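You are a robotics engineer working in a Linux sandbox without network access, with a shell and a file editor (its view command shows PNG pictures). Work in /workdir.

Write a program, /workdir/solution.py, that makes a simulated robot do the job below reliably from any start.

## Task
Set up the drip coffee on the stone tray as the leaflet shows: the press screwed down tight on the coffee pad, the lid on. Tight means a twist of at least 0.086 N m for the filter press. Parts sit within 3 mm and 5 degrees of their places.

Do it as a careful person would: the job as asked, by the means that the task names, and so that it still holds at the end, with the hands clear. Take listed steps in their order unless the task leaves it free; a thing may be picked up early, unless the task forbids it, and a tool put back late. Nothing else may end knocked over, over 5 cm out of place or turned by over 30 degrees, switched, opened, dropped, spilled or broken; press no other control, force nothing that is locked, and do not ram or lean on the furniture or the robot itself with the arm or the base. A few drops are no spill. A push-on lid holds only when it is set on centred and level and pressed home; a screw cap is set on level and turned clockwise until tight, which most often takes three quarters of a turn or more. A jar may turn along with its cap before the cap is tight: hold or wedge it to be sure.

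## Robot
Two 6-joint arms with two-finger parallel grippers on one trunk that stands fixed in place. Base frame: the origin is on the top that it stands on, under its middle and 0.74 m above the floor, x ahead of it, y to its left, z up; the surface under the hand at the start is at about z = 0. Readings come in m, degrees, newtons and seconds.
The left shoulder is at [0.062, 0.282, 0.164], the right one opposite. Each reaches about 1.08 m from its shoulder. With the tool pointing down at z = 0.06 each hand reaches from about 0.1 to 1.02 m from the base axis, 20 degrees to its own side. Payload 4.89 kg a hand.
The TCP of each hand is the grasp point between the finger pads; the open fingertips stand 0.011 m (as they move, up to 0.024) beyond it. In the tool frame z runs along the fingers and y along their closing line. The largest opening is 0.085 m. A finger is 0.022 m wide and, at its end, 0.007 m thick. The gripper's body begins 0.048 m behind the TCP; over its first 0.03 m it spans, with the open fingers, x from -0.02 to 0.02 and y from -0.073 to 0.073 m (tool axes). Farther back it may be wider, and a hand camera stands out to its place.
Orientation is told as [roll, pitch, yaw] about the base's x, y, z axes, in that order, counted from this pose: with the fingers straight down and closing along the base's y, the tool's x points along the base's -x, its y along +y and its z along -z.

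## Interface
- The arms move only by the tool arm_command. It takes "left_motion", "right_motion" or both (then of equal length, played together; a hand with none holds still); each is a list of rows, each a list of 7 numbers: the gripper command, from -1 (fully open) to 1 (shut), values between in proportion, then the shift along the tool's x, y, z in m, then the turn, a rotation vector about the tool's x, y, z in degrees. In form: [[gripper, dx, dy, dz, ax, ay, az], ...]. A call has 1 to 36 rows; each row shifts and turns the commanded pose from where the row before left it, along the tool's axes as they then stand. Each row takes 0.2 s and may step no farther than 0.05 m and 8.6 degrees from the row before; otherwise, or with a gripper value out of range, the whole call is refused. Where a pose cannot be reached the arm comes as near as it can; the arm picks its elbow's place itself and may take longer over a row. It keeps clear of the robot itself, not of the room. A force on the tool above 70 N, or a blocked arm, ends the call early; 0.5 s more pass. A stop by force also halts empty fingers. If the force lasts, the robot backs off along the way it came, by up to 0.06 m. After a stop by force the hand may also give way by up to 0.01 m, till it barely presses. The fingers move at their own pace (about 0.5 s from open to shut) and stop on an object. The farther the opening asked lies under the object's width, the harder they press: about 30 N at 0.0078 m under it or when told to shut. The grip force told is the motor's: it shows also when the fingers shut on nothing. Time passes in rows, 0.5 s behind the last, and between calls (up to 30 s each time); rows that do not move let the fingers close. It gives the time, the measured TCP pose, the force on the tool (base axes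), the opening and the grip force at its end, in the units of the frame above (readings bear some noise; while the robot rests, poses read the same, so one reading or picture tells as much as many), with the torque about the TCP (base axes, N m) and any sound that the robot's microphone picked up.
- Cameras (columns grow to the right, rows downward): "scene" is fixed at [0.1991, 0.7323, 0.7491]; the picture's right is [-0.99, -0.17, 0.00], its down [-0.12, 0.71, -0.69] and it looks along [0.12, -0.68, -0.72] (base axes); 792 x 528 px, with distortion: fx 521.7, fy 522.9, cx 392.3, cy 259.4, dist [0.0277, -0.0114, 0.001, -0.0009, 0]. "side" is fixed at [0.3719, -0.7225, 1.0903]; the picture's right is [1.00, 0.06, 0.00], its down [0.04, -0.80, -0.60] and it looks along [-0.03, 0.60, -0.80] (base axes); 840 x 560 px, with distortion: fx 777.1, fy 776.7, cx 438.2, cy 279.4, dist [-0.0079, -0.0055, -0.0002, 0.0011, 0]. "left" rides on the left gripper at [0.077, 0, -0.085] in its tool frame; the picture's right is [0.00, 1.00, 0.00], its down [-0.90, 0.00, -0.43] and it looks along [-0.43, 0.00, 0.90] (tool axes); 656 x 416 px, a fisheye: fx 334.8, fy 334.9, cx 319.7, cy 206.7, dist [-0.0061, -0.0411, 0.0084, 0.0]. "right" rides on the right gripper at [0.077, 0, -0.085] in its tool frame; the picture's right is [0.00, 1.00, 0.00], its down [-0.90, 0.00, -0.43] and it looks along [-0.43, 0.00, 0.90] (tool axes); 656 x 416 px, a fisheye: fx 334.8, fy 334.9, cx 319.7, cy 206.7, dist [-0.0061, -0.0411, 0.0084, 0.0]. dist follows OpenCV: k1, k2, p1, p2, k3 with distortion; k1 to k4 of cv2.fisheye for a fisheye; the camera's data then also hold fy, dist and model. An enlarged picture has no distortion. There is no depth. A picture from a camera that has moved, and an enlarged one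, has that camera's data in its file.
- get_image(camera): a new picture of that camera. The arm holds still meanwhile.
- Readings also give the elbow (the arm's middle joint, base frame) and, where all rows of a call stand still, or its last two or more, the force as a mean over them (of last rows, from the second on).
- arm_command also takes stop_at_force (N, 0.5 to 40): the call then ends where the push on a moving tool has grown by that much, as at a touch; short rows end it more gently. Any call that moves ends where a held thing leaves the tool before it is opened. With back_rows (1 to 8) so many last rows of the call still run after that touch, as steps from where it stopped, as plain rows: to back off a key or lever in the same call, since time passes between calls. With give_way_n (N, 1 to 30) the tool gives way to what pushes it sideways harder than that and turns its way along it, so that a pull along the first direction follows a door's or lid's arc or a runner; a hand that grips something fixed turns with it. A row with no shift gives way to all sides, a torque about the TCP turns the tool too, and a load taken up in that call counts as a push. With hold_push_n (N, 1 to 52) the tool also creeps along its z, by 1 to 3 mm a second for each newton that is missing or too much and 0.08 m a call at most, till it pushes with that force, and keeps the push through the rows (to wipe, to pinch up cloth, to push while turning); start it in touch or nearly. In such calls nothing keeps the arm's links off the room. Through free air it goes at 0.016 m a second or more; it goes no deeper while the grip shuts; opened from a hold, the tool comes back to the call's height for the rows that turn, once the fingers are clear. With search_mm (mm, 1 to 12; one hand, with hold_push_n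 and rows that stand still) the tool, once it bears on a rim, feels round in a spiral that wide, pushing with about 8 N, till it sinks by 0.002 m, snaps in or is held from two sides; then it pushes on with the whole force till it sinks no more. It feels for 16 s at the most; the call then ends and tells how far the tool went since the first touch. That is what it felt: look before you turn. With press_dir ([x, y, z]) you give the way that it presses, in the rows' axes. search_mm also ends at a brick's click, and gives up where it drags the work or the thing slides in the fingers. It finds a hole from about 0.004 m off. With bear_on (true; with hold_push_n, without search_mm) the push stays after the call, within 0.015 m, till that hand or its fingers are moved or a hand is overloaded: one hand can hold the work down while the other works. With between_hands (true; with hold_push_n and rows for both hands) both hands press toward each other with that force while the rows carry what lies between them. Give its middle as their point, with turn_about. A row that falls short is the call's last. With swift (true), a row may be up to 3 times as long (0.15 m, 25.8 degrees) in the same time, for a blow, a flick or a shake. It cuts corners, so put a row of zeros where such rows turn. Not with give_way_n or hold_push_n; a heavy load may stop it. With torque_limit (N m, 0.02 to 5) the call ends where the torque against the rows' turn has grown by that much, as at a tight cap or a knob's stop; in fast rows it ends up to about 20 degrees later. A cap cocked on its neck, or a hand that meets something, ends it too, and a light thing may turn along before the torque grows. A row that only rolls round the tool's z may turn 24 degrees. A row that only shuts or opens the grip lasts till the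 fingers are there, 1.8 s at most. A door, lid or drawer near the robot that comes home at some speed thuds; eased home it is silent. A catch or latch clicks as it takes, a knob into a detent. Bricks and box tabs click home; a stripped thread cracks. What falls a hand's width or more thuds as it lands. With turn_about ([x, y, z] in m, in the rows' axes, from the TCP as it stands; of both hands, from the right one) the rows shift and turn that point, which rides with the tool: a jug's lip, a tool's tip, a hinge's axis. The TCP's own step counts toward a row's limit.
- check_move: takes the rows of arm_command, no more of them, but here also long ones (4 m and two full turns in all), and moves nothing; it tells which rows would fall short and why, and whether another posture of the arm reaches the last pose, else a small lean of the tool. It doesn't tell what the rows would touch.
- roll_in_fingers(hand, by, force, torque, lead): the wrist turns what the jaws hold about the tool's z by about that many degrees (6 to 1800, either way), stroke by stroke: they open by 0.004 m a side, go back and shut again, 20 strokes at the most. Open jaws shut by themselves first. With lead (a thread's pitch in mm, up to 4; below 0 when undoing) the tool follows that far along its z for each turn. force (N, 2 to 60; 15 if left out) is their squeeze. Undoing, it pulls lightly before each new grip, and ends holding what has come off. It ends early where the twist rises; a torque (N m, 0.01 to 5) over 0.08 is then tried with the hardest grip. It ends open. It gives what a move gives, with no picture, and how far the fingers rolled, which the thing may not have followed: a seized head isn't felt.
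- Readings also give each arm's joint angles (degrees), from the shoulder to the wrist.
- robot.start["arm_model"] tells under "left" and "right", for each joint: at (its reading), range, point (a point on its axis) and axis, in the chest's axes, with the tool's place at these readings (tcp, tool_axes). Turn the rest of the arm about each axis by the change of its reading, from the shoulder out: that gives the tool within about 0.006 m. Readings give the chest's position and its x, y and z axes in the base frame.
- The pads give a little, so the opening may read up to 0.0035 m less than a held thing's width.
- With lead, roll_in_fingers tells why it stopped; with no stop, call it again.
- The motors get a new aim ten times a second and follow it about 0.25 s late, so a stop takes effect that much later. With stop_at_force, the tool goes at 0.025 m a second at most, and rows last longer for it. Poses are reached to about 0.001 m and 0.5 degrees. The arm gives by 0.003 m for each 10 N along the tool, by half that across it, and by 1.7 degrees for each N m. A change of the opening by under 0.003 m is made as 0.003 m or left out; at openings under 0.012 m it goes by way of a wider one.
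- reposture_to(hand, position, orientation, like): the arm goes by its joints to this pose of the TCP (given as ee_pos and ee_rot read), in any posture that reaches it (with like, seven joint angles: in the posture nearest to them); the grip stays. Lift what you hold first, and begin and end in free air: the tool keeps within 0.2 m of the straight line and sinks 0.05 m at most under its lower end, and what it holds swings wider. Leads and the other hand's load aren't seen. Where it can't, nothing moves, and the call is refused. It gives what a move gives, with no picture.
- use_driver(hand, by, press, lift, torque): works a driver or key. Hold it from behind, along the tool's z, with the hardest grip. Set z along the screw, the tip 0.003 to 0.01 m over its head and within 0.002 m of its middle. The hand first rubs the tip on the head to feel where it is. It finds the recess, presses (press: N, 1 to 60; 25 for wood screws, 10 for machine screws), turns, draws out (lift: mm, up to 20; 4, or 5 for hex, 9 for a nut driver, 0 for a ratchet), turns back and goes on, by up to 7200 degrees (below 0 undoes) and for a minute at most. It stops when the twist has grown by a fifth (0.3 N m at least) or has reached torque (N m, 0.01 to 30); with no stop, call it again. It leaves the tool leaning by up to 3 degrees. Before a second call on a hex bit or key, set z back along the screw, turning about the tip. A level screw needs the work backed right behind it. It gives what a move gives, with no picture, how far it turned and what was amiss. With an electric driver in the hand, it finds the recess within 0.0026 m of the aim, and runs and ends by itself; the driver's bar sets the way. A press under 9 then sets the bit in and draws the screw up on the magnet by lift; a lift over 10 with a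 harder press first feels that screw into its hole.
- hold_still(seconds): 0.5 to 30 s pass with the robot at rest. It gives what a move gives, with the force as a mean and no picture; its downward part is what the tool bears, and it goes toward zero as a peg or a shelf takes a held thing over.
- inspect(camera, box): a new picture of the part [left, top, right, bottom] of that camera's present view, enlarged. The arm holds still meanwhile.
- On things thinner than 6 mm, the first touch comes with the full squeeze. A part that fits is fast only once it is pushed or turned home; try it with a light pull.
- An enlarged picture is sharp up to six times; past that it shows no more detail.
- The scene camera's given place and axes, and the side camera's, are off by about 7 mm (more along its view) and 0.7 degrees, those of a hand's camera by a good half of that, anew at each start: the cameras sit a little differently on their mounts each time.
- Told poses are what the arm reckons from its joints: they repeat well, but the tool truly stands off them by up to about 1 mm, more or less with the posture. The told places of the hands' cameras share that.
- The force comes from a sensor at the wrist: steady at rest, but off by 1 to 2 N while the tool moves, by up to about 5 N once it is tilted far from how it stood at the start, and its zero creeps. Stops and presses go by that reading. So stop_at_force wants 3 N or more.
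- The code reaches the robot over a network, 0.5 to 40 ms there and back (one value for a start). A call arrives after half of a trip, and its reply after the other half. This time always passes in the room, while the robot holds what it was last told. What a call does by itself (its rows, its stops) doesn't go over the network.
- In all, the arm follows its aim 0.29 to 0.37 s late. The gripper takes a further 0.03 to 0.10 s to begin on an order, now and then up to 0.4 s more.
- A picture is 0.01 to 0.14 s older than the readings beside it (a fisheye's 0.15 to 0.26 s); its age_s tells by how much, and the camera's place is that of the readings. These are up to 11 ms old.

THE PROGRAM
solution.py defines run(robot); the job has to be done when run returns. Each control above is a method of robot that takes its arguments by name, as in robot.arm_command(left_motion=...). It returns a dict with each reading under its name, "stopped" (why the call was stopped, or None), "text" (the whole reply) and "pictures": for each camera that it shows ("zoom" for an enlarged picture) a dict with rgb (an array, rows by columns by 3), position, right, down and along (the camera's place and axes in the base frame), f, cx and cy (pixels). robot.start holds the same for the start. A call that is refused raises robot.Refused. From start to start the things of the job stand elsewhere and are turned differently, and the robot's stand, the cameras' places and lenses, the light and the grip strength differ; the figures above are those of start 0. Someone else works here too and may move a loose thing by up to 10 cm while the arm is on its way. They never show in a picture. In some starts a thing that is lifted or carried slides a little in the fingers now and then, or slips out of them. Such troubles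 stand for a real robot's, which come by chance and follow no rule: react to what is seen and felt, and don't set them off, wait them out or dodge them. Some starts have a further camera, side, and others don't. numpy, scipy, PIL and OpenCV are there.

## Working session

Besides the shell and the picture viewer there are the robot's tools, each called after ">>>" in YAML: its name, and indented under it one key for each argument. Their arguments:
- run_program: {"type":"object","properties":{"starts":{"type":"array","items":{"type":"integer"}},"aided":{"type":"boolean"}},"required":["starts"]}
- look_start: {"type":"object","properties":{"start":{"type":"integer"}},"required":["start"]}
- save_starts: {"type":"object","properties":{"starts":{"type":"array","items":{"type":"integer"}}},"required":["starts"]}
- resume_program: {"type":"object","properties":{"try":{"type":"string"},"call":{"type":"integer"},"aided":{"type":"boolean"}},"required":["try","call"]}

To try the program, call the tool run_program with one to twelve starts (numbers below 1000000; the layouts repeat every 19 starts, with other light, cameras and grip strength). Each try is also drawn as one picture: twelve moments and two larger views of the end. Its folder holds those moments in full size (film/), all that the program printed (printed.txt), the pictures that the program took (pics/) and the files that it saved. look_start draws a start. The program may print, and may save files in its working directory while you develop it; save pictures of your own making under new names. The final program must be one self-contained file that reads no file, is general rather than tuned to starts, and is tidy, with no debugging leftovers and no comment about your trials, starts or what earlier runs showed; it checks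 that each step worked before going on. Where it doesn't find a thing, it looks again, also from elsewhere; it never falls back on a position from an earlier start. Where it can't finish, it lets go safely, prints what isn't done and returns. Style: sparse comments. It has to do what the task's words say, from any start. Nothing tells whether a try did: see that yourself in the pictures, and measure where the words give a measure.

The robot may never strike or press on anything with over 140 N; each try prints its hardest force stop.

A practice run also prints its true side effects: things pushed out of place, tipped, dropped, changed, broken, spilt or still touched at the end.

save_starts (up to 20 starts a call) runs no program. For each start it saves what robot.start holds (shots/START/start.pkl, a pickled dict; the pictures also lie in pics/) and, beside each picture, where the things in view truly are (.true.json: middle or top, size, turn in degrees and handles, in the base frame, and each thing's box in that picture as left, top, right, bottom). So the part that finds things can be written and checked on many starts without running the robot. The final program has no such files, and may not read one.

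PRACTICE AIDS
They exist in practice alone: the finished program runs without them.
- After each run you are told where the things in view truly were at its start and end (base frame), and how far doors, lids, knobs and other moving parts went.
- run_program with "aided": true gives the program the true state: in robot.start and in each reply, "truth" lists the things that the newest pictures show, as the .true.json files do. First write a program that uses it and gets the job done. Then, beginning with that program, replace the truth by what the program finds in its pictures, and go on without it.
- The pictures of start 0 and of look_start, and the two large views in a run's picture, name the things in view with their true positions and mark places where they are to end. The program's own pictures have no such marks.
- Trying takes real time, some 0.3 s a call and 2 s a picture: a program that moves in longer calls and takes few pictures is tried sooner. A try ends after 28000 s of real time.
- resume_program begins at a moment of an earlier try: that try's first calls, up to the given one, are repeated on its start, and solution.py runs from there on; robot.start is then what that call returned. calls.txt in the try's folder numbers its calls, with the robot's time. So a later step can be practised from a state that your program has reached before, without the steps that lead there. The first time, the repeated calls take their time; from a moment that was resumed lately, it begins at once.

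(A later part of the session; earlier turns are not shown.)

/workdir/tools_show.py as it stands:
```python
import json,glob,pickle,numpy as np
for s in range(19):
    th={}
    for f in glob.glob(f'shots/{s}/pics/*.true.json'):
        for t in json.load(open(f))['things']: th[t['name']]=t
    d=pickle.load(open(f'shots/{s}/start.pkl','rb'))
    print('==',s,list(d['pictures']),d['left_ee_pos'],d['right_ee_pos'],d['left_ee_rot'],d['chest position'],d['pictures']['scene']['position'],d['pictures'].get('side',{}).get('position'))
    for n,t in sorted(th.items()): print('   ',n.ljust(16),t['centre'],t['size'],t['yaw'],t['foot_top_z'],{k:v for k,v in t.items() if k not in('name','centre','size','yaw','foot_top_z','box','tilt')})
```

```bash
cd /workdir && cat dev/p1_geom.py dev/p2_rig.py dev/collect_main.py
```

```text
"""Sets up the drip coffee: bowl, glass, plate, chamber, pad, press (screwed tight), lid."""
import itertools
from dataclasses import dataclass

import cv2
import numpy as np
from scipy.optimize import least_squares
from scipy.signal import fftconvolve
from scipy.spatial.transform import Rotation

MM = 0.001


# ---------------------------------------------------------------- frames

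def frame(rotation=None, position=(0, 0, 0)):
    out = np.eye(4)
    if rotation is not None:
        out[:3, :3] = rotation
    out[:3, 3] = position
    return out


def shift(x=0, y=0, z=0):
    return frame(position=(x, y, z))


def turn(x=0, y=0, z=0):
    return frame(Rotation.from_rotvec([x, y, z], degrees=True).as_matrix())


def apply(pose, points):
    return np.asarray(points) @ pose[:3, :3].T + pose[:3, 3]


def inverse(pose):
    return frame(pose[:3, :3].T, -pose[:3, :3].T @ pose[:3, 3])


def step_between(a, b):
    """Shift and rotation vector (degrees) from pose a to pose b, in a's axes."""
    d = inverse(a) @ b
    return np.r_[d[:3, 3], Rotation.from_matrix(d[:3, :3]).as_rotvec(degrees=True)]


def stepped(pose, step):
    return pose @ shift(*step[:3]) @ turn(*step[3:])


def blend(a, b, t):
    return stepped(a, step_between(a, b) * t)


def upright(x, y, z=0.0, yaw=0.0):
    return shift(x, y, z) @ turn(z=yaw)


def yaw_of(pose):
    return np.degrees(np.arctan2(pose[1, 0], pose[0, 0]))


def tilt_of(pose):
    return np.degrees(np.arccos(np.clip(pose[2, 2], -1, 1)))


def apart(a, b):
    return float(np.hypot(*(a[:2, 3] - b[:2, 3])))


def wrap(angle, period=360):
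    return (angle + period / 2) % period - period / 2


# ---------------------------------------------------------------- the robot's build

SIDE = {'left': 1, 'right': -1}
OTHER = {'left': 'right', 'right': 'left'}
DOWN = frame(np.diag([-1.0, 1.0, -1.0]))
SHOULDER = np.array([0.06, 0.42, 0.164])
UPPER_ARM, FOREARM, ASIDE, WRIST, TOOL = 0.425, 0.392, 0.1335, 0.1, 0.242
JOINT_LOW = np.array([-120, -85, 12, -60, 10, -170.0])
JOINT_HIGH = np.array([150, 105, 160, 265, 165, 170.0])
PARKED = np.array([80, -22, 62, 40, 90, 0.0])
OPEN = 0.085
CAMERA_AT = np.array([0.077, 0, -0.085])


def fingertip(opening):
    """How far the fingertips stand beyond the TCP."""
    return float(np.interp(opening, [0, 0.02, 0.04, 0.055, 0.07, 0.085],
                           [0.024, 0.0243, 0.0225, 0.0201, 0.0163, 0.011]))


def joints_for(hand, pose):
    """Joint angles of the elbow-up posture, or None. The right arm mirrors the left."""
    mirror = np.array([1, SIDE[hand], 1.0])
    x, z = pose[:3, 0] * mirror, pose[:3, 2] * mirror
    wrist = pose[:3, 3] * mirror - TOOL * z - SHOULDER
    radius = np.hypot(wrist[0], wrist[1])
    if radius <= ASIDE:
        return None
    heading = np.arctan2(wrist[1], wrist[0]) + np.arcsin(ASIDE / radius)
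    ahead = np.array([np.cos(heading), np.sin(heading), 0])
    inward = np.array([ahead[1], -ahead[0], 0])
    axis = np.cross(inward, z)
    axis /= np.linalg.norm(axis) + 1e-12
    end = wrist - WRIST * axis
    out, up = end @ ahead, end[2]
    bend = (out ** 2 + up ** 2 - UPPER_ARM ** 2 - FOREARM ** 2) / (2 * UPPER_ARM * FOREARM)
    if abs(bend) >= 1:
        return None
    elbow = np.arccos(bend)
    lean = np.arctan2(out, up) - np.arctan2(FOREARM * np.sin(elbow), UPPER_ARM + FOREARM * bend)
    return np.degrees([-heading, lean, elbow, lean + elbow + np.arctan2(axis[2], axis @ ahead),
                       np.arccos(np.clip(z @ inward, -1, 1)),
                       np.arctan2(np.cross(axis, x) @ z, -axis @ x)])


def posture(hand, joints):
    """The tool's pose, and balls (x, y, z, radius) that cover the arm's links."""
    mirror = np.array([1, SIDE[hand], 1.0])
    base, lean, elbow, pitch, swing, roll = np.radians(joints)
    ahead = np.array([np.cos(base), -np.sin(base), 0])
    inward, up = np.array([ahead[1], -ahead[0], 0]), np.array([0, 0, 1.0])
    upper = UPPER_ARM * (np.sin(lean) * ahead + np.cos(lean) * up)
    fore = FOREARM * (np.sin(lean + elbow) * ahead + np.cos(lean + elbow) * up)
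    axis = np.cos(pitch - lean - elbow) * ahead + np.sin(pitch - lean - elbow) * up
    z = np.cos(swing) * inward + np.sin(swing) * np.cross(axis, inward)
    x = -np.cos(roll) * axis + np.sin(roll) * np.cross(z, axis)
    end = SHOULDER + upper + fore
    wrist = end + ASIDE * inward + WRIST * axis
    balls = [[*(SHOULDER + 0.138 * inward + t * upper), 0.062] for t in np.linspace(0, 1, 7)]
    balls += [[*(SHOULDER + upper + t * fore), 0.066 - 0.016 * t] for t in np.linspace(0, 1, 7)]
    balls += [[*(end + t * inward), 0.048] for t in (-0.02, 0.07)]
    balls += [[*(wrist + t * axis), 0.048] for t in (-0.12, -0.06, 0)]
    balls += [[*(wrist - 0.02 * z), 0.048], [*SHOULDER, 0.075], [*SHOULDER[:2], 0.06, 0.08]]
    x, z = x * mirror, z * mirror
    pose = frame(np.stack([x, np.cross(z, x), z], 1), wrist * mirror + TOOL * z)
    return pose, np.array(balls) * [*mirror, 1]


def hand_balls(opening):
    """Balls that cover the hand, in the tool's frame. The first eight are the fingers."""
    tip, half = fingertip(opening), opening / 2
    balls = [[x, s * (half + 0.007), tip - back, 0.009]
             for s in (1, -1) for x in (0.005, -0.005) for back in (0.007, 0.022)]
    for s in (1, -1):
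        balls += [[0, s * (0.018 + 0.9 * half), tip - 0.047, 0.02], [0, s * 0.055, -0.072, 0.023]]
    balls += [[0, 0, -0.08, 0.033], [0, 0, -0.125, 0.042], [0, 0, -0.18, 0.042],
              [0.082, 0, -0.101, 0.023], [0.05, 0, -0.115, 0.012], [-0.043, 0, -0.103, 0.026]]
    return np.array(balls)


def moved_balls(pose, balls):
    return np.c_[apply(pose, balls[:, :3]), balls[:, 3]]


def ball_gap(a, b):
    return float((np.linalg.norm(a[:, None, :3] - b[:, :3], axis=2) - a[:, 3:] - b[:, 3]).min())


# ---------------------------------------------------------------- moving

class Trouble(Exception):
    """A step went wrong in a way that another attempt may mend."""


class Slipped(Trouble):
    pass


def line(a, b):
    return lambda t: blend(a, b, t)


def swing(hand, a, b):
    """The way from a to b on which all joints turn evenly."""
    start, end = joints_for(hand, a), joints_for(hand, b)
    if start is None or end is None:
        return None
    return lambda t: posture(hand, start + (end - start) * t)[0]


def spaced(leg, stride, twist):
    """Poses along a leg, no more than stride and twist apart, easing in and out."""
    probe = [leg(t) for t in np.linspace(0, 1, 13)]
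    steps = np.array([step_between(a, b) for a, b in zip(probe, probe[1:])])
    length = 12 * max(np.linalg.norm(steps[:, :3], axis=1).max() / stride,
                      np.linalg.norm(steps[:, 3:], axis=1).max() / twist)
    for count in itertools.count(1):
        index = np.arange(1, count + 1)
        pace = np.minimum(1, np.minimum(index, index[::-1]) / 3)
        if pace.sum() >= length:
            return [leg(t) for t in np.cumsum(pace) / pace.sum()]


class Rig:
    def __init__(self, robot):
        self.robot = robot
        self.readings = robot.start
        self.aim = {hand: self.pose(hand) for hand in SIDE}
        self.jaws = {hand: self.opening(hand) for hand in SIDE}
        self.mount = {hand: np.eye(4) for hand in SIDE}

    def read(self, hand, what):
        return np.array(self.readings[f'{hand}_{what}'])

    def pose(self, hand):
        rotation = Rotation.from_euler('xyz', self.read(hand, 'ee_rot'), degrees=True)
        return frame(rotation.as_matrix(), self.read(hand, 'ee_pos')) @ DOWN

    def opening(self, hand):
        return float(self.read(hand, 'gripper_width'))

    def rest(self, seconds=0.5):
        self.readings = self.robot.hold_still(seconds=seconds)

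    def rows(self, hand, poses):
        grip = float(np.clip(1 - 2 * self.jaws[hand] / OPEN, -1, 1))
        poses = [self.aim[hand], *poses]
        return [[grip, *step_between(a, b).tolist()] for a, b in zip(poses, poses[1:])]

    def send(self, hand, poses, in_touch=False, **options):
        """Plays the poses; returns why the robot stopped early, or None."""
        for i in range(0, len(poses), 36):
            part = poses[i:i + 36]
            self.readings = self.robot.arm_command(**{f'{hand}_motion': self.rows(hand, part)}, **options)
            stop, reached = self.readings['stopped'], self.pose(hand)
            short = np.linalg.norm(reached[:3, 3] - part[-1][:3, 3]) > 0.008
            if stop or short or 'hold_push_n' in options:
                self.aim[hand] = reached
            else:
                self.aim[hand] = part[-1] if in_touch else blend(part[-1], reached, 0.4)
            if stop and 'left the tool' in stop:
                raise Slipped(f'the part slipped out of the {hand} hand')
            if stop:
                return stop
            if short and 'hold_push_n' not in options:
                return 'the arm fell short'
        return None

    def travel(self, hand, legs, pace=1.0):
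        for leg in legs:
            if np.abs(step_between(self.aim[hand], leg(1)) / [1, 1, 1, 500, 500, 500]).max() > 0.0003:
                stop = self.send(hand, spaced(leg, 0.04 * pace, 7.2))
                if stop:
                    raise Trouble(f'{hand} arm: {stop}')

    def go(self, hand, pose, pace=0.5):
        self.travel(hand, [line(self.aim[hand], pose)], pace)

    def feel(self, hand, pose, force, stride=0.005):
        """Moves straight to the pose until it touches something; tells whether it did."""
        start = self.aim[hand]
        step = step_between(start, pose)
        count = 1 + int(max(np.linalg.norm(step[:3]) / stride, np.linalg.norm(step[3:]) / 3))
        poses = [blend(start, pose, (i + 1) / count) for i in range(count)]
        return self.send(hand, poses, stop_at_force=force) is not None

    def grip(self, hand, opening):
        if abs(opening - self.jaws[hand]) > 0.001:
            self.jaws[hand] = opening
            self.send(hand, [self.aim[hand]], in_touch=True)
        return self.opening(hand)

    def allows(self, hand, legs):
        """Asks the robot whether the arm can follow the legs without meeting the robot itself."""
        poses = []
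        for leg in legs:
            size = step_between(leg(0), leg(0.5))
            count = int(min(8, 1 + np.linalg.norm(size[:3]) / 0.05 + np.linalg.norm(size[3:]) / 12))
            poses += [leg((i + 1) / count) for i in range(count)]
        try:
            reply = self.robot.check_move(**{f'{hand}_motion': self.rows(hand, poses[:36])})
        except self.robot.Refused:
            return False
        return 'fall short' not in reply['text']

    def balls(self, hand):
        pose = self.pose(hand)
        joints = np.delete(self.read(hand, 'joint angles'), 2)
        return np.r_[moved_balls(pose, hand_balls(self.opening(hand))), posture(hand, joints)[1]]

    def picture(self, hand, points=None):
        """The hand camera's view: all of it, or enlarged round the given points."""
        self.rest()
        if points is None:
            shot = self.robot.get_image(camera=hand)['pictures'][hand]
        else:
            lens = self.robot.start['pictures'][hand]
            spots = fisheye(lens, apply(inverse(self.camera(hand)), points))
            size = lens['rgb'].shape[1::-1]
            low = np.clip(spots.min(0), 0, np.subtract(size, 60))
            high = np.clip(spots.max(0), low + 60, size)
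            shot = self.robot.inspect(camera=hand, box=[int(v) for v in (*low, *high)])['pictures']['zoom']
        return View(shot, hand, self.pose(hand), self.opening(hand), self.mount)

    def camera(self, hand):
        start = self.robot.start
        rotation = Rotation.from_euler('xyz', start[f'{hand}_ee_rot'], degrees=True)
        first = frame(rotation.as_matrix(), start[f'{hand}_ee_pos']) @ DOWN
        return self.pose(hand) @ self.mount[hand] @ inverse(first) @ camera_frame(start['pictures'][hand])


import json
def camera_frame(shot): return frame(np.stack([shot['right'],shot['down'],shot['along']],1),shot['position'])
def fisheye(lens,p):
    r=np.hypot(p[...,0],p[...,1]); th=np.arctan2(r,p[...,2]); k=lens['dist']
    s=th*(1+k[0]*th**2+k[1]*th**4+k[2]*th**6+k[3]*th**8)/np.maximum(r,1e-9)
    return np.stack([lens['cx']+lens['f']*p[...,0]*s,lens['cy']+lens['fy']*p[...,1]*s],-1)
class View:
    def __init__(s,*a): s.a=a
def aimed(target,yaw,pitch,dist,off=25.5):
    R=turn(z=yaw)@DOWN@turn(y=pitch); ray=np.array([-np.sin(np.radians(off)),0,np.cos(np.radians(off))])
    return shift(*target)@R@shift(*-(CAMERA_AT+dist*ray))
def run(robot):
    rig=Rig(robot); f=open('log.jsonl','w')
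    truth={t['name']:t for t in robot.start['truth']}
    gi=robot.get_image
    def snap(h,tag,pts=None):
        rig.picture(h,pts)
        for t in rig.robot.hold_still(seconds=0.5).get('truth',[]): truth[t['name']]=t
        print(json.dumps(dict(tag=tag,hand=h,tool=rig.pose(h).tolist(),w=rig.opening(h),truth=truth)),file=f)
    def goto(h,P,hi=0.3):
        a=rig.aim[h]; A=shift(z=max(0,hi-a[2,3]))@a; B=shift(z=max(0,hi-P[2,3]))@P
        q=joints_for(h,P); s=swing(h,A,B)
        if s is None or q is None or (q<JOINT_LOW).any() or (q>JOINT_HIGH).any(): return False
        legs=[line(a,A),s,line(B,P)]
        if not rig.allows(h,legs): return False
        try: rig.travel(h,legs)
        except Trouble as e: print(e); return False
        return True
    def park(h):
        if not goto(h,posture(h,PARKED)[0],0.34): print('no park',h)
    def box(c,r,z0,z1): return np.array([[c[0]+r*np.cos(a),c[1]+r*np.sin(a),z] for a in np.arange(0,6.3,0.5) for z in(z0,z1)])
    rng=np.random.default_rng(int(abs(truth['stone tray']['centre'][0])*1e4))
    park('right')
    for h in ('left','right'):
        s=SIDE[h]
        for x,y,yaw in ([(0.36,0.42,0),(0.36,0.42,-90),(0.36,0.12,0),(0.33,0.05,-90)] if s>0 else [(0.36,-0.35,0),(0.36,-0.3,90),(0.36,-0.05,0),(0.33,0.05,90)]):
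            if goto(h,aimed((x,y,0),yaw,25.5,0.45),0.33): snap(h,'survey')
            else: print('no survey',h,x,y,yaw)
        C=np.array([*truth['stone tray']['centre'][:2],0.02])
        base=s*-joints_for(h,shift(*C[:2],0.2)@DOWN)[0]
        for dy,pitch,dist,off in[(-110,0,0.215,22),(-30,0,0.3,10),(40,0,0.215,22),(110,0,0.215,22),(60,28,0.25,25),(-60,28,0.25,25)]:
            if goto(h,aimed(C,base+dy,pitch,dist,off),0.15): snap(h,'calib',box(C,0.055,0.01,0.025))
            else: print('no calib',h,dy,pitch)
        for n in list(truth):
            if n in('leaflet','stone tray'): continue
            c=np.array(truth[n]['centre']); rho=np.hypot(*(c[:2]-SHOULDER[:2]*[1,s]))
            other=np.hypot(*(c[:2]-SHOULDER[:2]*[1,-s]))
            if not((rho<other and rho>0.25) or (rho>=other and other<=0.25)): continue
            q=joints_for(h,shift(*c[:2],0.15)@DOWN)
            if q is None: continue
            for k in range(2):
                for _ in range(6):
                    P=shift(*(c[:2]+rng.uniform(-0.004,0.004,2)),max(0.125,2*c[2]+0.07))@turn(z=-s*q[0]+rng.uniform(-150,150))@DOWN@shift(x=-0.06*k)
                    if P[0,3]<truth['leaflet']['centre'][0]-0.1 and goto(h,P,0.16):
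                        snap(h,n,box(c,truth[n]['size'][0]/2+0.018,0,2*c[2])); break
        park(h)
    f.close()
```

```bash
cd /workdir && python3 tools_show.py | head -60; ls runs/013_start100 runs/013_start100/pics | head -120; cat runs/013_start111/printed.txt | head -40; cat runs/013_start111/calls.txt | head -50
```

```text
== 0 ['scene', 'right', 'left', 'side'] [0.5891, 0.294, 0.2632] [0.5723, -0.2067, 0.2752] [0.0, 0.0, 0.0] [-0.0001, -0.0001, 0.1641] [0.1991 0.7323 0.7491] [ 0.3719 -0.7225  1.0903]
    coffee glass     [0.403, 0.163, 0.043] [0.063, 0.063, 0.085] 165.0 [0.0, 0.085] {}
    coffee pad       [0.216, 0.248, 0.007] [0.051, 0.048, 0.014] 104.0 [0.0, 0.014] {}
    filter chamber   [0.391, -0.226, 0.029] [0.08, 0.06, 0.058] 102.0 [0.0, 0.058] {}
    filter lid       [0.445, -0.023, 0.019] [0.062, 0.062, 0.037] 79.0 [0.0, 0.037] {}
    filter plate     [0.258, 0.375, 0.009] [0.086, 0.086, 0.018] -59.0 [0.0, 0.018] {}
    filter press     [0.294, -0.122, 0.023] [0.052, 0.049, 0.045] -50.0 [0.0, 0.045] {}
    leaflet          [0.634, 0.166, 0.133] [0.42, 0.193, 0.265] -94.0 [0.0, 0.265] {}
    stone tray       [0.213, 0.08, 0.01] [0.19, 0.136, 0.02] 52.0 [0.0, 0.02] {}
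    warming bowl     [0.424, 0.288, 0.025] [0.104, 0.101, 0.05] 91.0 [0.0, 0.05] {}
== 1 ['scene', 'right', 'left', 'side'] [0.56, 0.0332, 0.2589] [0.5776, -0.3933, 0.3129] [0.0, 0.0, 0.0] [0.0001, -0.0, 0.1639] [0.1307 0.7608 0.7456] [ 0.0296 -0.7837  0.7375]
    coffee glass     [0.328, -0.161, 0.043] [0.063, 0.063, 0.085] -36.0 [0.0, 0.085] {}
    coffee pad       [0.172, 0.186, 0.007] [0.051, 0.048, 0.014] 52.0 [0.0, 0.014] {}
    filter chamber   [0.232, -0.304, 0.029] [0.08, 0.06, 0.058] -9.0 [0.0, 0.058] {}
    filter lid       [0.14, 0.029, 0.019] [0.062, 0.062, 0.037] -135.0 [0.0, 0.037] {}
    filter plate     [0.056, 0.171, 0.009] [0.086, 0.086, 0.018] 104.0 [0.0, 0.018] {}
    filter press     [0.405, 0.013, 0.023] [0.052, 0.049, 0.045] 90.0 [0.0, 0.045] {}
    leaflet          [0.589, 0.066, 0.133] [0.42, 0.193, 0.265] -88.0 [0.0, 0.265] {}
    stone tray       [0.285, 0.03, 0.01] [0.19, 0.136, 0.02] -90.0 [0.0, 0.02] {}
    warming bowl     [0.332, 0.283, 0.025] [0.104, 0.101, 0.05] 47.0 [0.0, 0.05] {}
== 2 ['scene', 'right', 'left', 'side'] [0.6045, 0.4126, 0.3386] [0.5545, -0.086, 0.2609] [0.0, 0.0, 0.1] [-0.0001, -0.0, 0.1639] [0.1852 1.2014 1.4126] [ 0.1112 -0.0154  1.0541]
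    coffee glass     [0.273, -0.034, 0.043] [0.063, 0.063, 0.085] -45.0 [0.0, 0.085] {}
    coffee pad       [0.453, 0.197, 0.007] [0.051, 0.048, 0.014] -114.0 [0.0, 0.014] {}
    filter chamber   [0.4, -0.206, 0.029] [0.08, 0.06, 0.058] 104.0 [0.0, 0.058] {}
    filter lid       [0.444, 0.102, 0.019] [0.062, 0.062, 0.037] 157.0 [0.0, 0.037] {}
    filter plate     [0.234, 0.415, 0.009] [0.086, 0.086, 0.018] 167.0 [0.0, 0.018] {}
    filter press     [0.367, -0.112, 0.023] [0.052, 0.049, 0.045] -172.0 [0.0, 0.045] {}
    leaflet          [0.624, 0.13, 0.133] [0.42, 0.193, 0.265] -90.0 [0.0, 0.265] {}
    stone tray       [0.247, 0.211, 0.01] [0.19, 0.136, 0.02] 104.0 [0.0, 0.02] {}
    warming bowl     [0.423, 0.323, 0.025] [0.104, 0.101, 0.05] -97.0 [0.0, 0.05] {}
== 3 ['scene', 'right', 'left', 'side'] [0.4728, 0.0322, 0.2992] [0.5581, -0.4367, 0.3105] [-0.1, 0.0, 0.1] [-0.0001, 0.0, 0.1642] [-0.0417  0.7896  0.7735] [0.7127 1.0054 0.9777]
    coffee glass     [0.143, -0.063, 0.043] [0.063, 0.063, 0.085] -176.0 [0.0, 0.085] {}
    coffee pad       [0.481, -0.066, 0.007] [0.051, 0.048, 0.014] -73.0 [0.0, 0.014] {}
    filter chamber   [0.269, -0.229, 0.029] [0.08, 0.06, 0.058] -110.0 [0.0, 0.058] {}
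    filter lid       [0.466, -0.147, 0.019] [0.062, 0.062, 0.037] 83.0 [0.0, 0.037] {}
    filter plate     [0.441, 0.407, 0.009] [0.086, 0.086, 0.018] -102.0 [0.0, 0.018] {}
    filter press     [0.193, 0.058, 0.023] [0.052, 0.049, 0.045] 46.0 [0.0, 0.045] {}
    leaflet          [0.635, 0.014, 0.133] [0.42, 0.193, 0.265] -92.0 [0.0, 0.265] {}
    stone tray       [0.335, 0.016, 0.01] [0.19, 0.136, 0.02] -78.0 [0.0, 0.02] {}
    warming bowl     [0.354, 0.246, 0.025] [0.104, 0.101, 0.05] -109.0 [0.0, 0.05] {}
== 4 ['scene', 'right', 'left', 'side'] [0.4737, -0.0377, 0.2529] [0.3684, -0.5339, 0.335] [0.0, -0.1, 0.1] [0.0001, 0.0, 0.164] [0.5734 0.9314 0.9472] [0.0734 0.0764 1.1095]
    coffee glass     [0.25, -0.195, 0.043] [0.063, 0.063, 0.085] -110.0 [0.0, 0.085] {}
    coffee pad       [0.379, -0.142, 0.007] [0.051, 0.048, 0.014] -75.0 [0.0, 0.014] {}
    filter chamber   [0.475, -0.357, 0.029] [0.08, 0.06, 0.058] -6.0 [0.0, 0.058] {}
    filter lid       [0.174, -0.312, 0.019] [0.062, 0.062, 0.037] 131.0 [0.0, 0.037] {}
    filter plate     [0.289, 0.357, 0.009] [0.086, 0.086, 0.018] -92.0 [0.0, 0.018] {}
    filter press     [0.068, -0.121, 0.023] [0.052, 0.049, 0.045] 147.0 [0.0, 0.045] {}
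    leaflet          [0.635, -0.019, 0.133] [0.42, 0.193, 0.265] -85.0 [0.0, 0.265] {}
    stone tray       [0.216, 0.091, 0.01] [0.19, 0.136, 0.02] 96.0 [0.0, 0.02] {}
    warming bowl     [0.442, 0.229, 0.025] [0.104, 0.101, 0.05] -80.0 [0.0, 0.05] {}
== 5 ['scene', 'right', 'left', 'side'] [0.5112, 0.2312, 0.2641] [0.5045, -0.2441, 0.3375] [0.0, 0.0, 0.0] [-0.0, -0.0001, 0.1639] [0.1957 0.7959 0.7332] [-0.0362 -0.1476  1.0598]
    coffee glass     [0.104, -0.001, 0.043] [0.063, 0.063, 0.085] 94.0 [0.0, 0.085] {}
    coffee pad       [0.369, -0.025, 0.007] [0.051, 0.048, 0.014] 39.0 [0.0, 0.014] {}
    filter chamber   [0.066, -0.138, 0.029] [0.08, 0.06, 0.058] -20.0 [0.0, 0.058] {}
    filter lid       [0.223, -0.19, 0.019] [0.062, 0.062, 0.037] 72.0 [0.0, 0.037] {}
    filter plate     [0.264, 0.086, 0.009] [0.086, 0.086, 0.018] 154.0 [0.0, 0.018] {}
    filter press     [0.192, -0.031, 0.023] [0.052, 0.049, 0.045] -75.0 [0.0, 0.045] {}
    leaflet          [0.542, 0.111, 0.133] [0.42, 0.193, 0.265] -93.0 [0.0, 0.265] {}
    stone tray       [0.079, 0.156, 0.01] [0.19, 0.136, 0.02] -8.0 [0.0, 0.02] {}
    warming bowl     [0.262, 0.298, 0.025] [0.104, 0.101, 0.05] -100.0 [0.0, 0.05] {}
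runs/013_start100:
calls.txt
film
film.png
log.jsonl
pics
printed.txt
solution.py

runs/013_start100/pics:
000_left.json
000_left.png
000_right.json
000_right.png
000_scene.json
000_scene.png
000_side.json
000_side.png
009_left.json
009_left.png
015_left.json
015_left.png
021_left.json
021_left.png
027_left.json
027_left.png
035_zoom.json
035_zoom.png
042_zoom.json
042_zoom.png
049_zoom.json
049_zoom.png
057_zoom.json
057_zoom.png
064_zoom.json
064_zoom.png
070_zoom.json
070_zoom.png
078_zoom.json
078_zoom.png
086_zoom.json
086_zoom.png
098_right.json
098_right.png
104_right.json
104_right.png
110_right.json
110_right.png
116_right.json
116_right.png
123_zoom.json
123_zoom.png
130_zoom.json
130_zoom.png
137_zoom.json
137_zoom.png
145_zoom.json
145_zoom.png
151_zoom.json
151_zoom.png
157_zoom.json
157_zoom.png
165_zoom.json
165_zoom.png
173_zoom.json
173_zoom.png
181_zoom.json
181_zoom.png
191_zoom.json
191_zoom.png
198_zoom.json
198_zoom.png
206_zoom.json
206_zoom.png
213_zoom.json
213_zoom.png
221_zoom.json
221_zoom.png
229_zoom.json
229_zoom.png
237_zoom.json
237_zoom.png
244_zoom.json
244_zoom.png
252_zoom.json
252_zoom.png
no park left
no survey right 0.36 -0.35 0
no survey right 0.36 -0.3 90
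no survey right 0.36 -0.05 0
no survey right 0.33 0.05 90
no calib right -110 0
no calib right -30 0
no calib right 40 0
no calib right 110 0
no calib right 60 28
no calib right -60 28
1 0.1 s check_move
2 1.2 s arm_command
3 7.9 s arm_command
4 8.9 s arm_command
5 8.9 s check_move
6 10.6 s arm_command
7 15.3 s arm_command
8 16.4 s hold_still
9 16.4 s get_image
10 17.5 s hold_still
11 17.5 s check_move
12 21.4 s arm_command
13 22.4 s hold_still
14 22.5 s get_image
15 23.5 s hold_still
16 23.6 s check_move
17 27.5 s arm_command
18 28.4 s arm_command
19 29.5 s hold_still
20 29.5 s get_image
21 30.5 s hold_still
22 30.6 s check_move
23 34.3 s arm_command
24 35.3 s hold_still
25 35.4 s get_image
26 36.4 s hold_still
27 36.5 s check_move
28 39.8 s arm_command
29 40.9 s arm_command
30 41.9 s hold_still
31 42.0 s inspect
32 43.0 s hold_still
33 43.0 s check_move
34 44.2 s arm_command
35 47.7 s arm_command
36 48.7 s hold_still
37 48.8 s inspect
38 49.8 s hold_still
39 49.9 s check_move
40 53.0 s arm_command
41 54.1 s arm_command
42 55.1 s hold_still
43 55.1 s inspect
44 56.2 s hold_still
45 56.2 s check_move
46 57.4 s arm_command
47 60.5 s arm_command
48 61.6 s arm_command
49 62.6 s hold_still
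50 62.7 s inspectTraceback (most recent call last):
  File "/workdir/tools_show.py", line 7, in <module>
    print('==',s,list(d['pictures']),d['left_ee_pos'],d['right_ee_pos'],d['left_ee_rot'],d['chest position'],d['pictures']['scene']['position'],d['pictures'].get('side',{}).get('position'))
    ~~~~~^^^^^^^^^^^^^^^^^^^^^^^^^^^^^^^^^^^^^^^^^^^^^^^^^^^^^^^^^^^^^^^^^^^^^^^^^^^^^^^^^^^^^^^^^^^^^^^^^^^^^^^^^^^^^^^^^^^^^^^^^^^^^^^^^^^^^^^^^^^^^^^^^^^^^^^^^^^^^^^^^^^^^^^^^^^^^^^^^^^^
BrokenPipeError: [Errno 32] Broken pipe
```

View /workdir/start0/pics/000_scene.png

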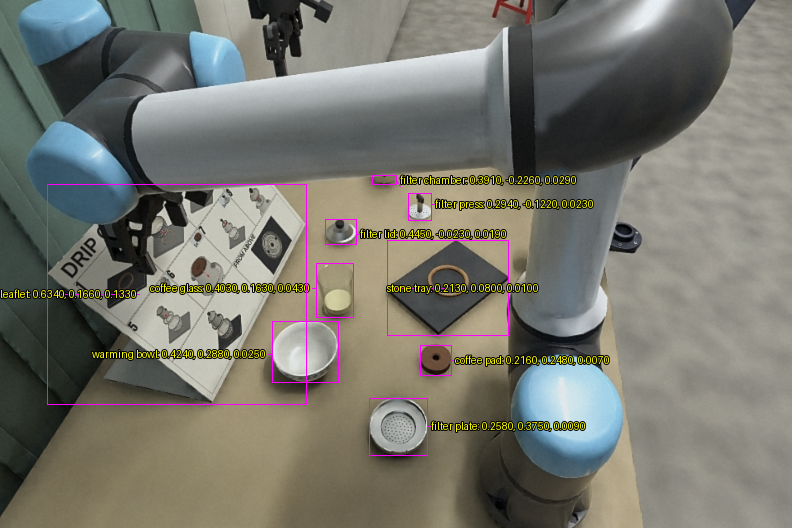

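```bash
cd /workdir && python3 mont.py v/a.png 3 656 runs/013_start100/pics/0{09,15,21,27}_left.png runs/013_start100/pics/{098,104,110,116}_right.png && python3 mont.py v/b.png 6 330 runs/013_start100/pics/*zoom.png; cat runs/013_start100/pics/035_zoom.json; cat runs/013_start100/pics/009_left.json; cat mont.py
```

```text
{"position": [0.1564, 0.176, 0.2187], "right": [0.2481, -0.9687, -0.0003], "down": [-0.8734, -0.2239, 0.4324], "along": [-0.419, -0.1071, -0.9017], "f": 1217.5, "cx": 330.6, "cy": 429.9, "age_s": 0.243}{"position": [0.3595, 0.4204, 0.4493], "right": [0.0008, 1.0, -0.0012], "down": [1.0, -0.0007, 0.0011], "along": [0.0011, -0.0012, -1.0], "f": 334.8, "cx": 319.7, "cy": 206.7, "fy": 334.9, "dist": [-0.0061, -0.0411, 0.0084, 0.0], "model": "fisheye", "age_s": 0.226}import sys,cv2,numpy as np,glob
# usage: mont.py out cols width files...
out,cols,w=sys.argv[1],int(sys.argv[2]),int(sys.argv[3]); fs=sys.argv[4:]
ims=[]
for f in fs:
    im=cv2.imread(f); im=cv2.resize(im,(w,int(im.shape[0]*w/im.shape[1])),interpolation=cv2.INTER_AREA)
    cv2.putText(im,f.split('/')[-1][:-4],(4,16),0,0.5,(0,0,255),1); ims.append(im)
H=max(i.shape[0] for i in ims); ims=[np.pad(i,((0,H-i.shape[0]),(0,0),(0,0))) for i in ims]
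while len(ims)%cols: ims.append(ims[0]*0)
cv2.imwrite(out,np.vstack([np.hstack(ims[i:i+cols]) for i in range(0,len(ims),cols)]))
```

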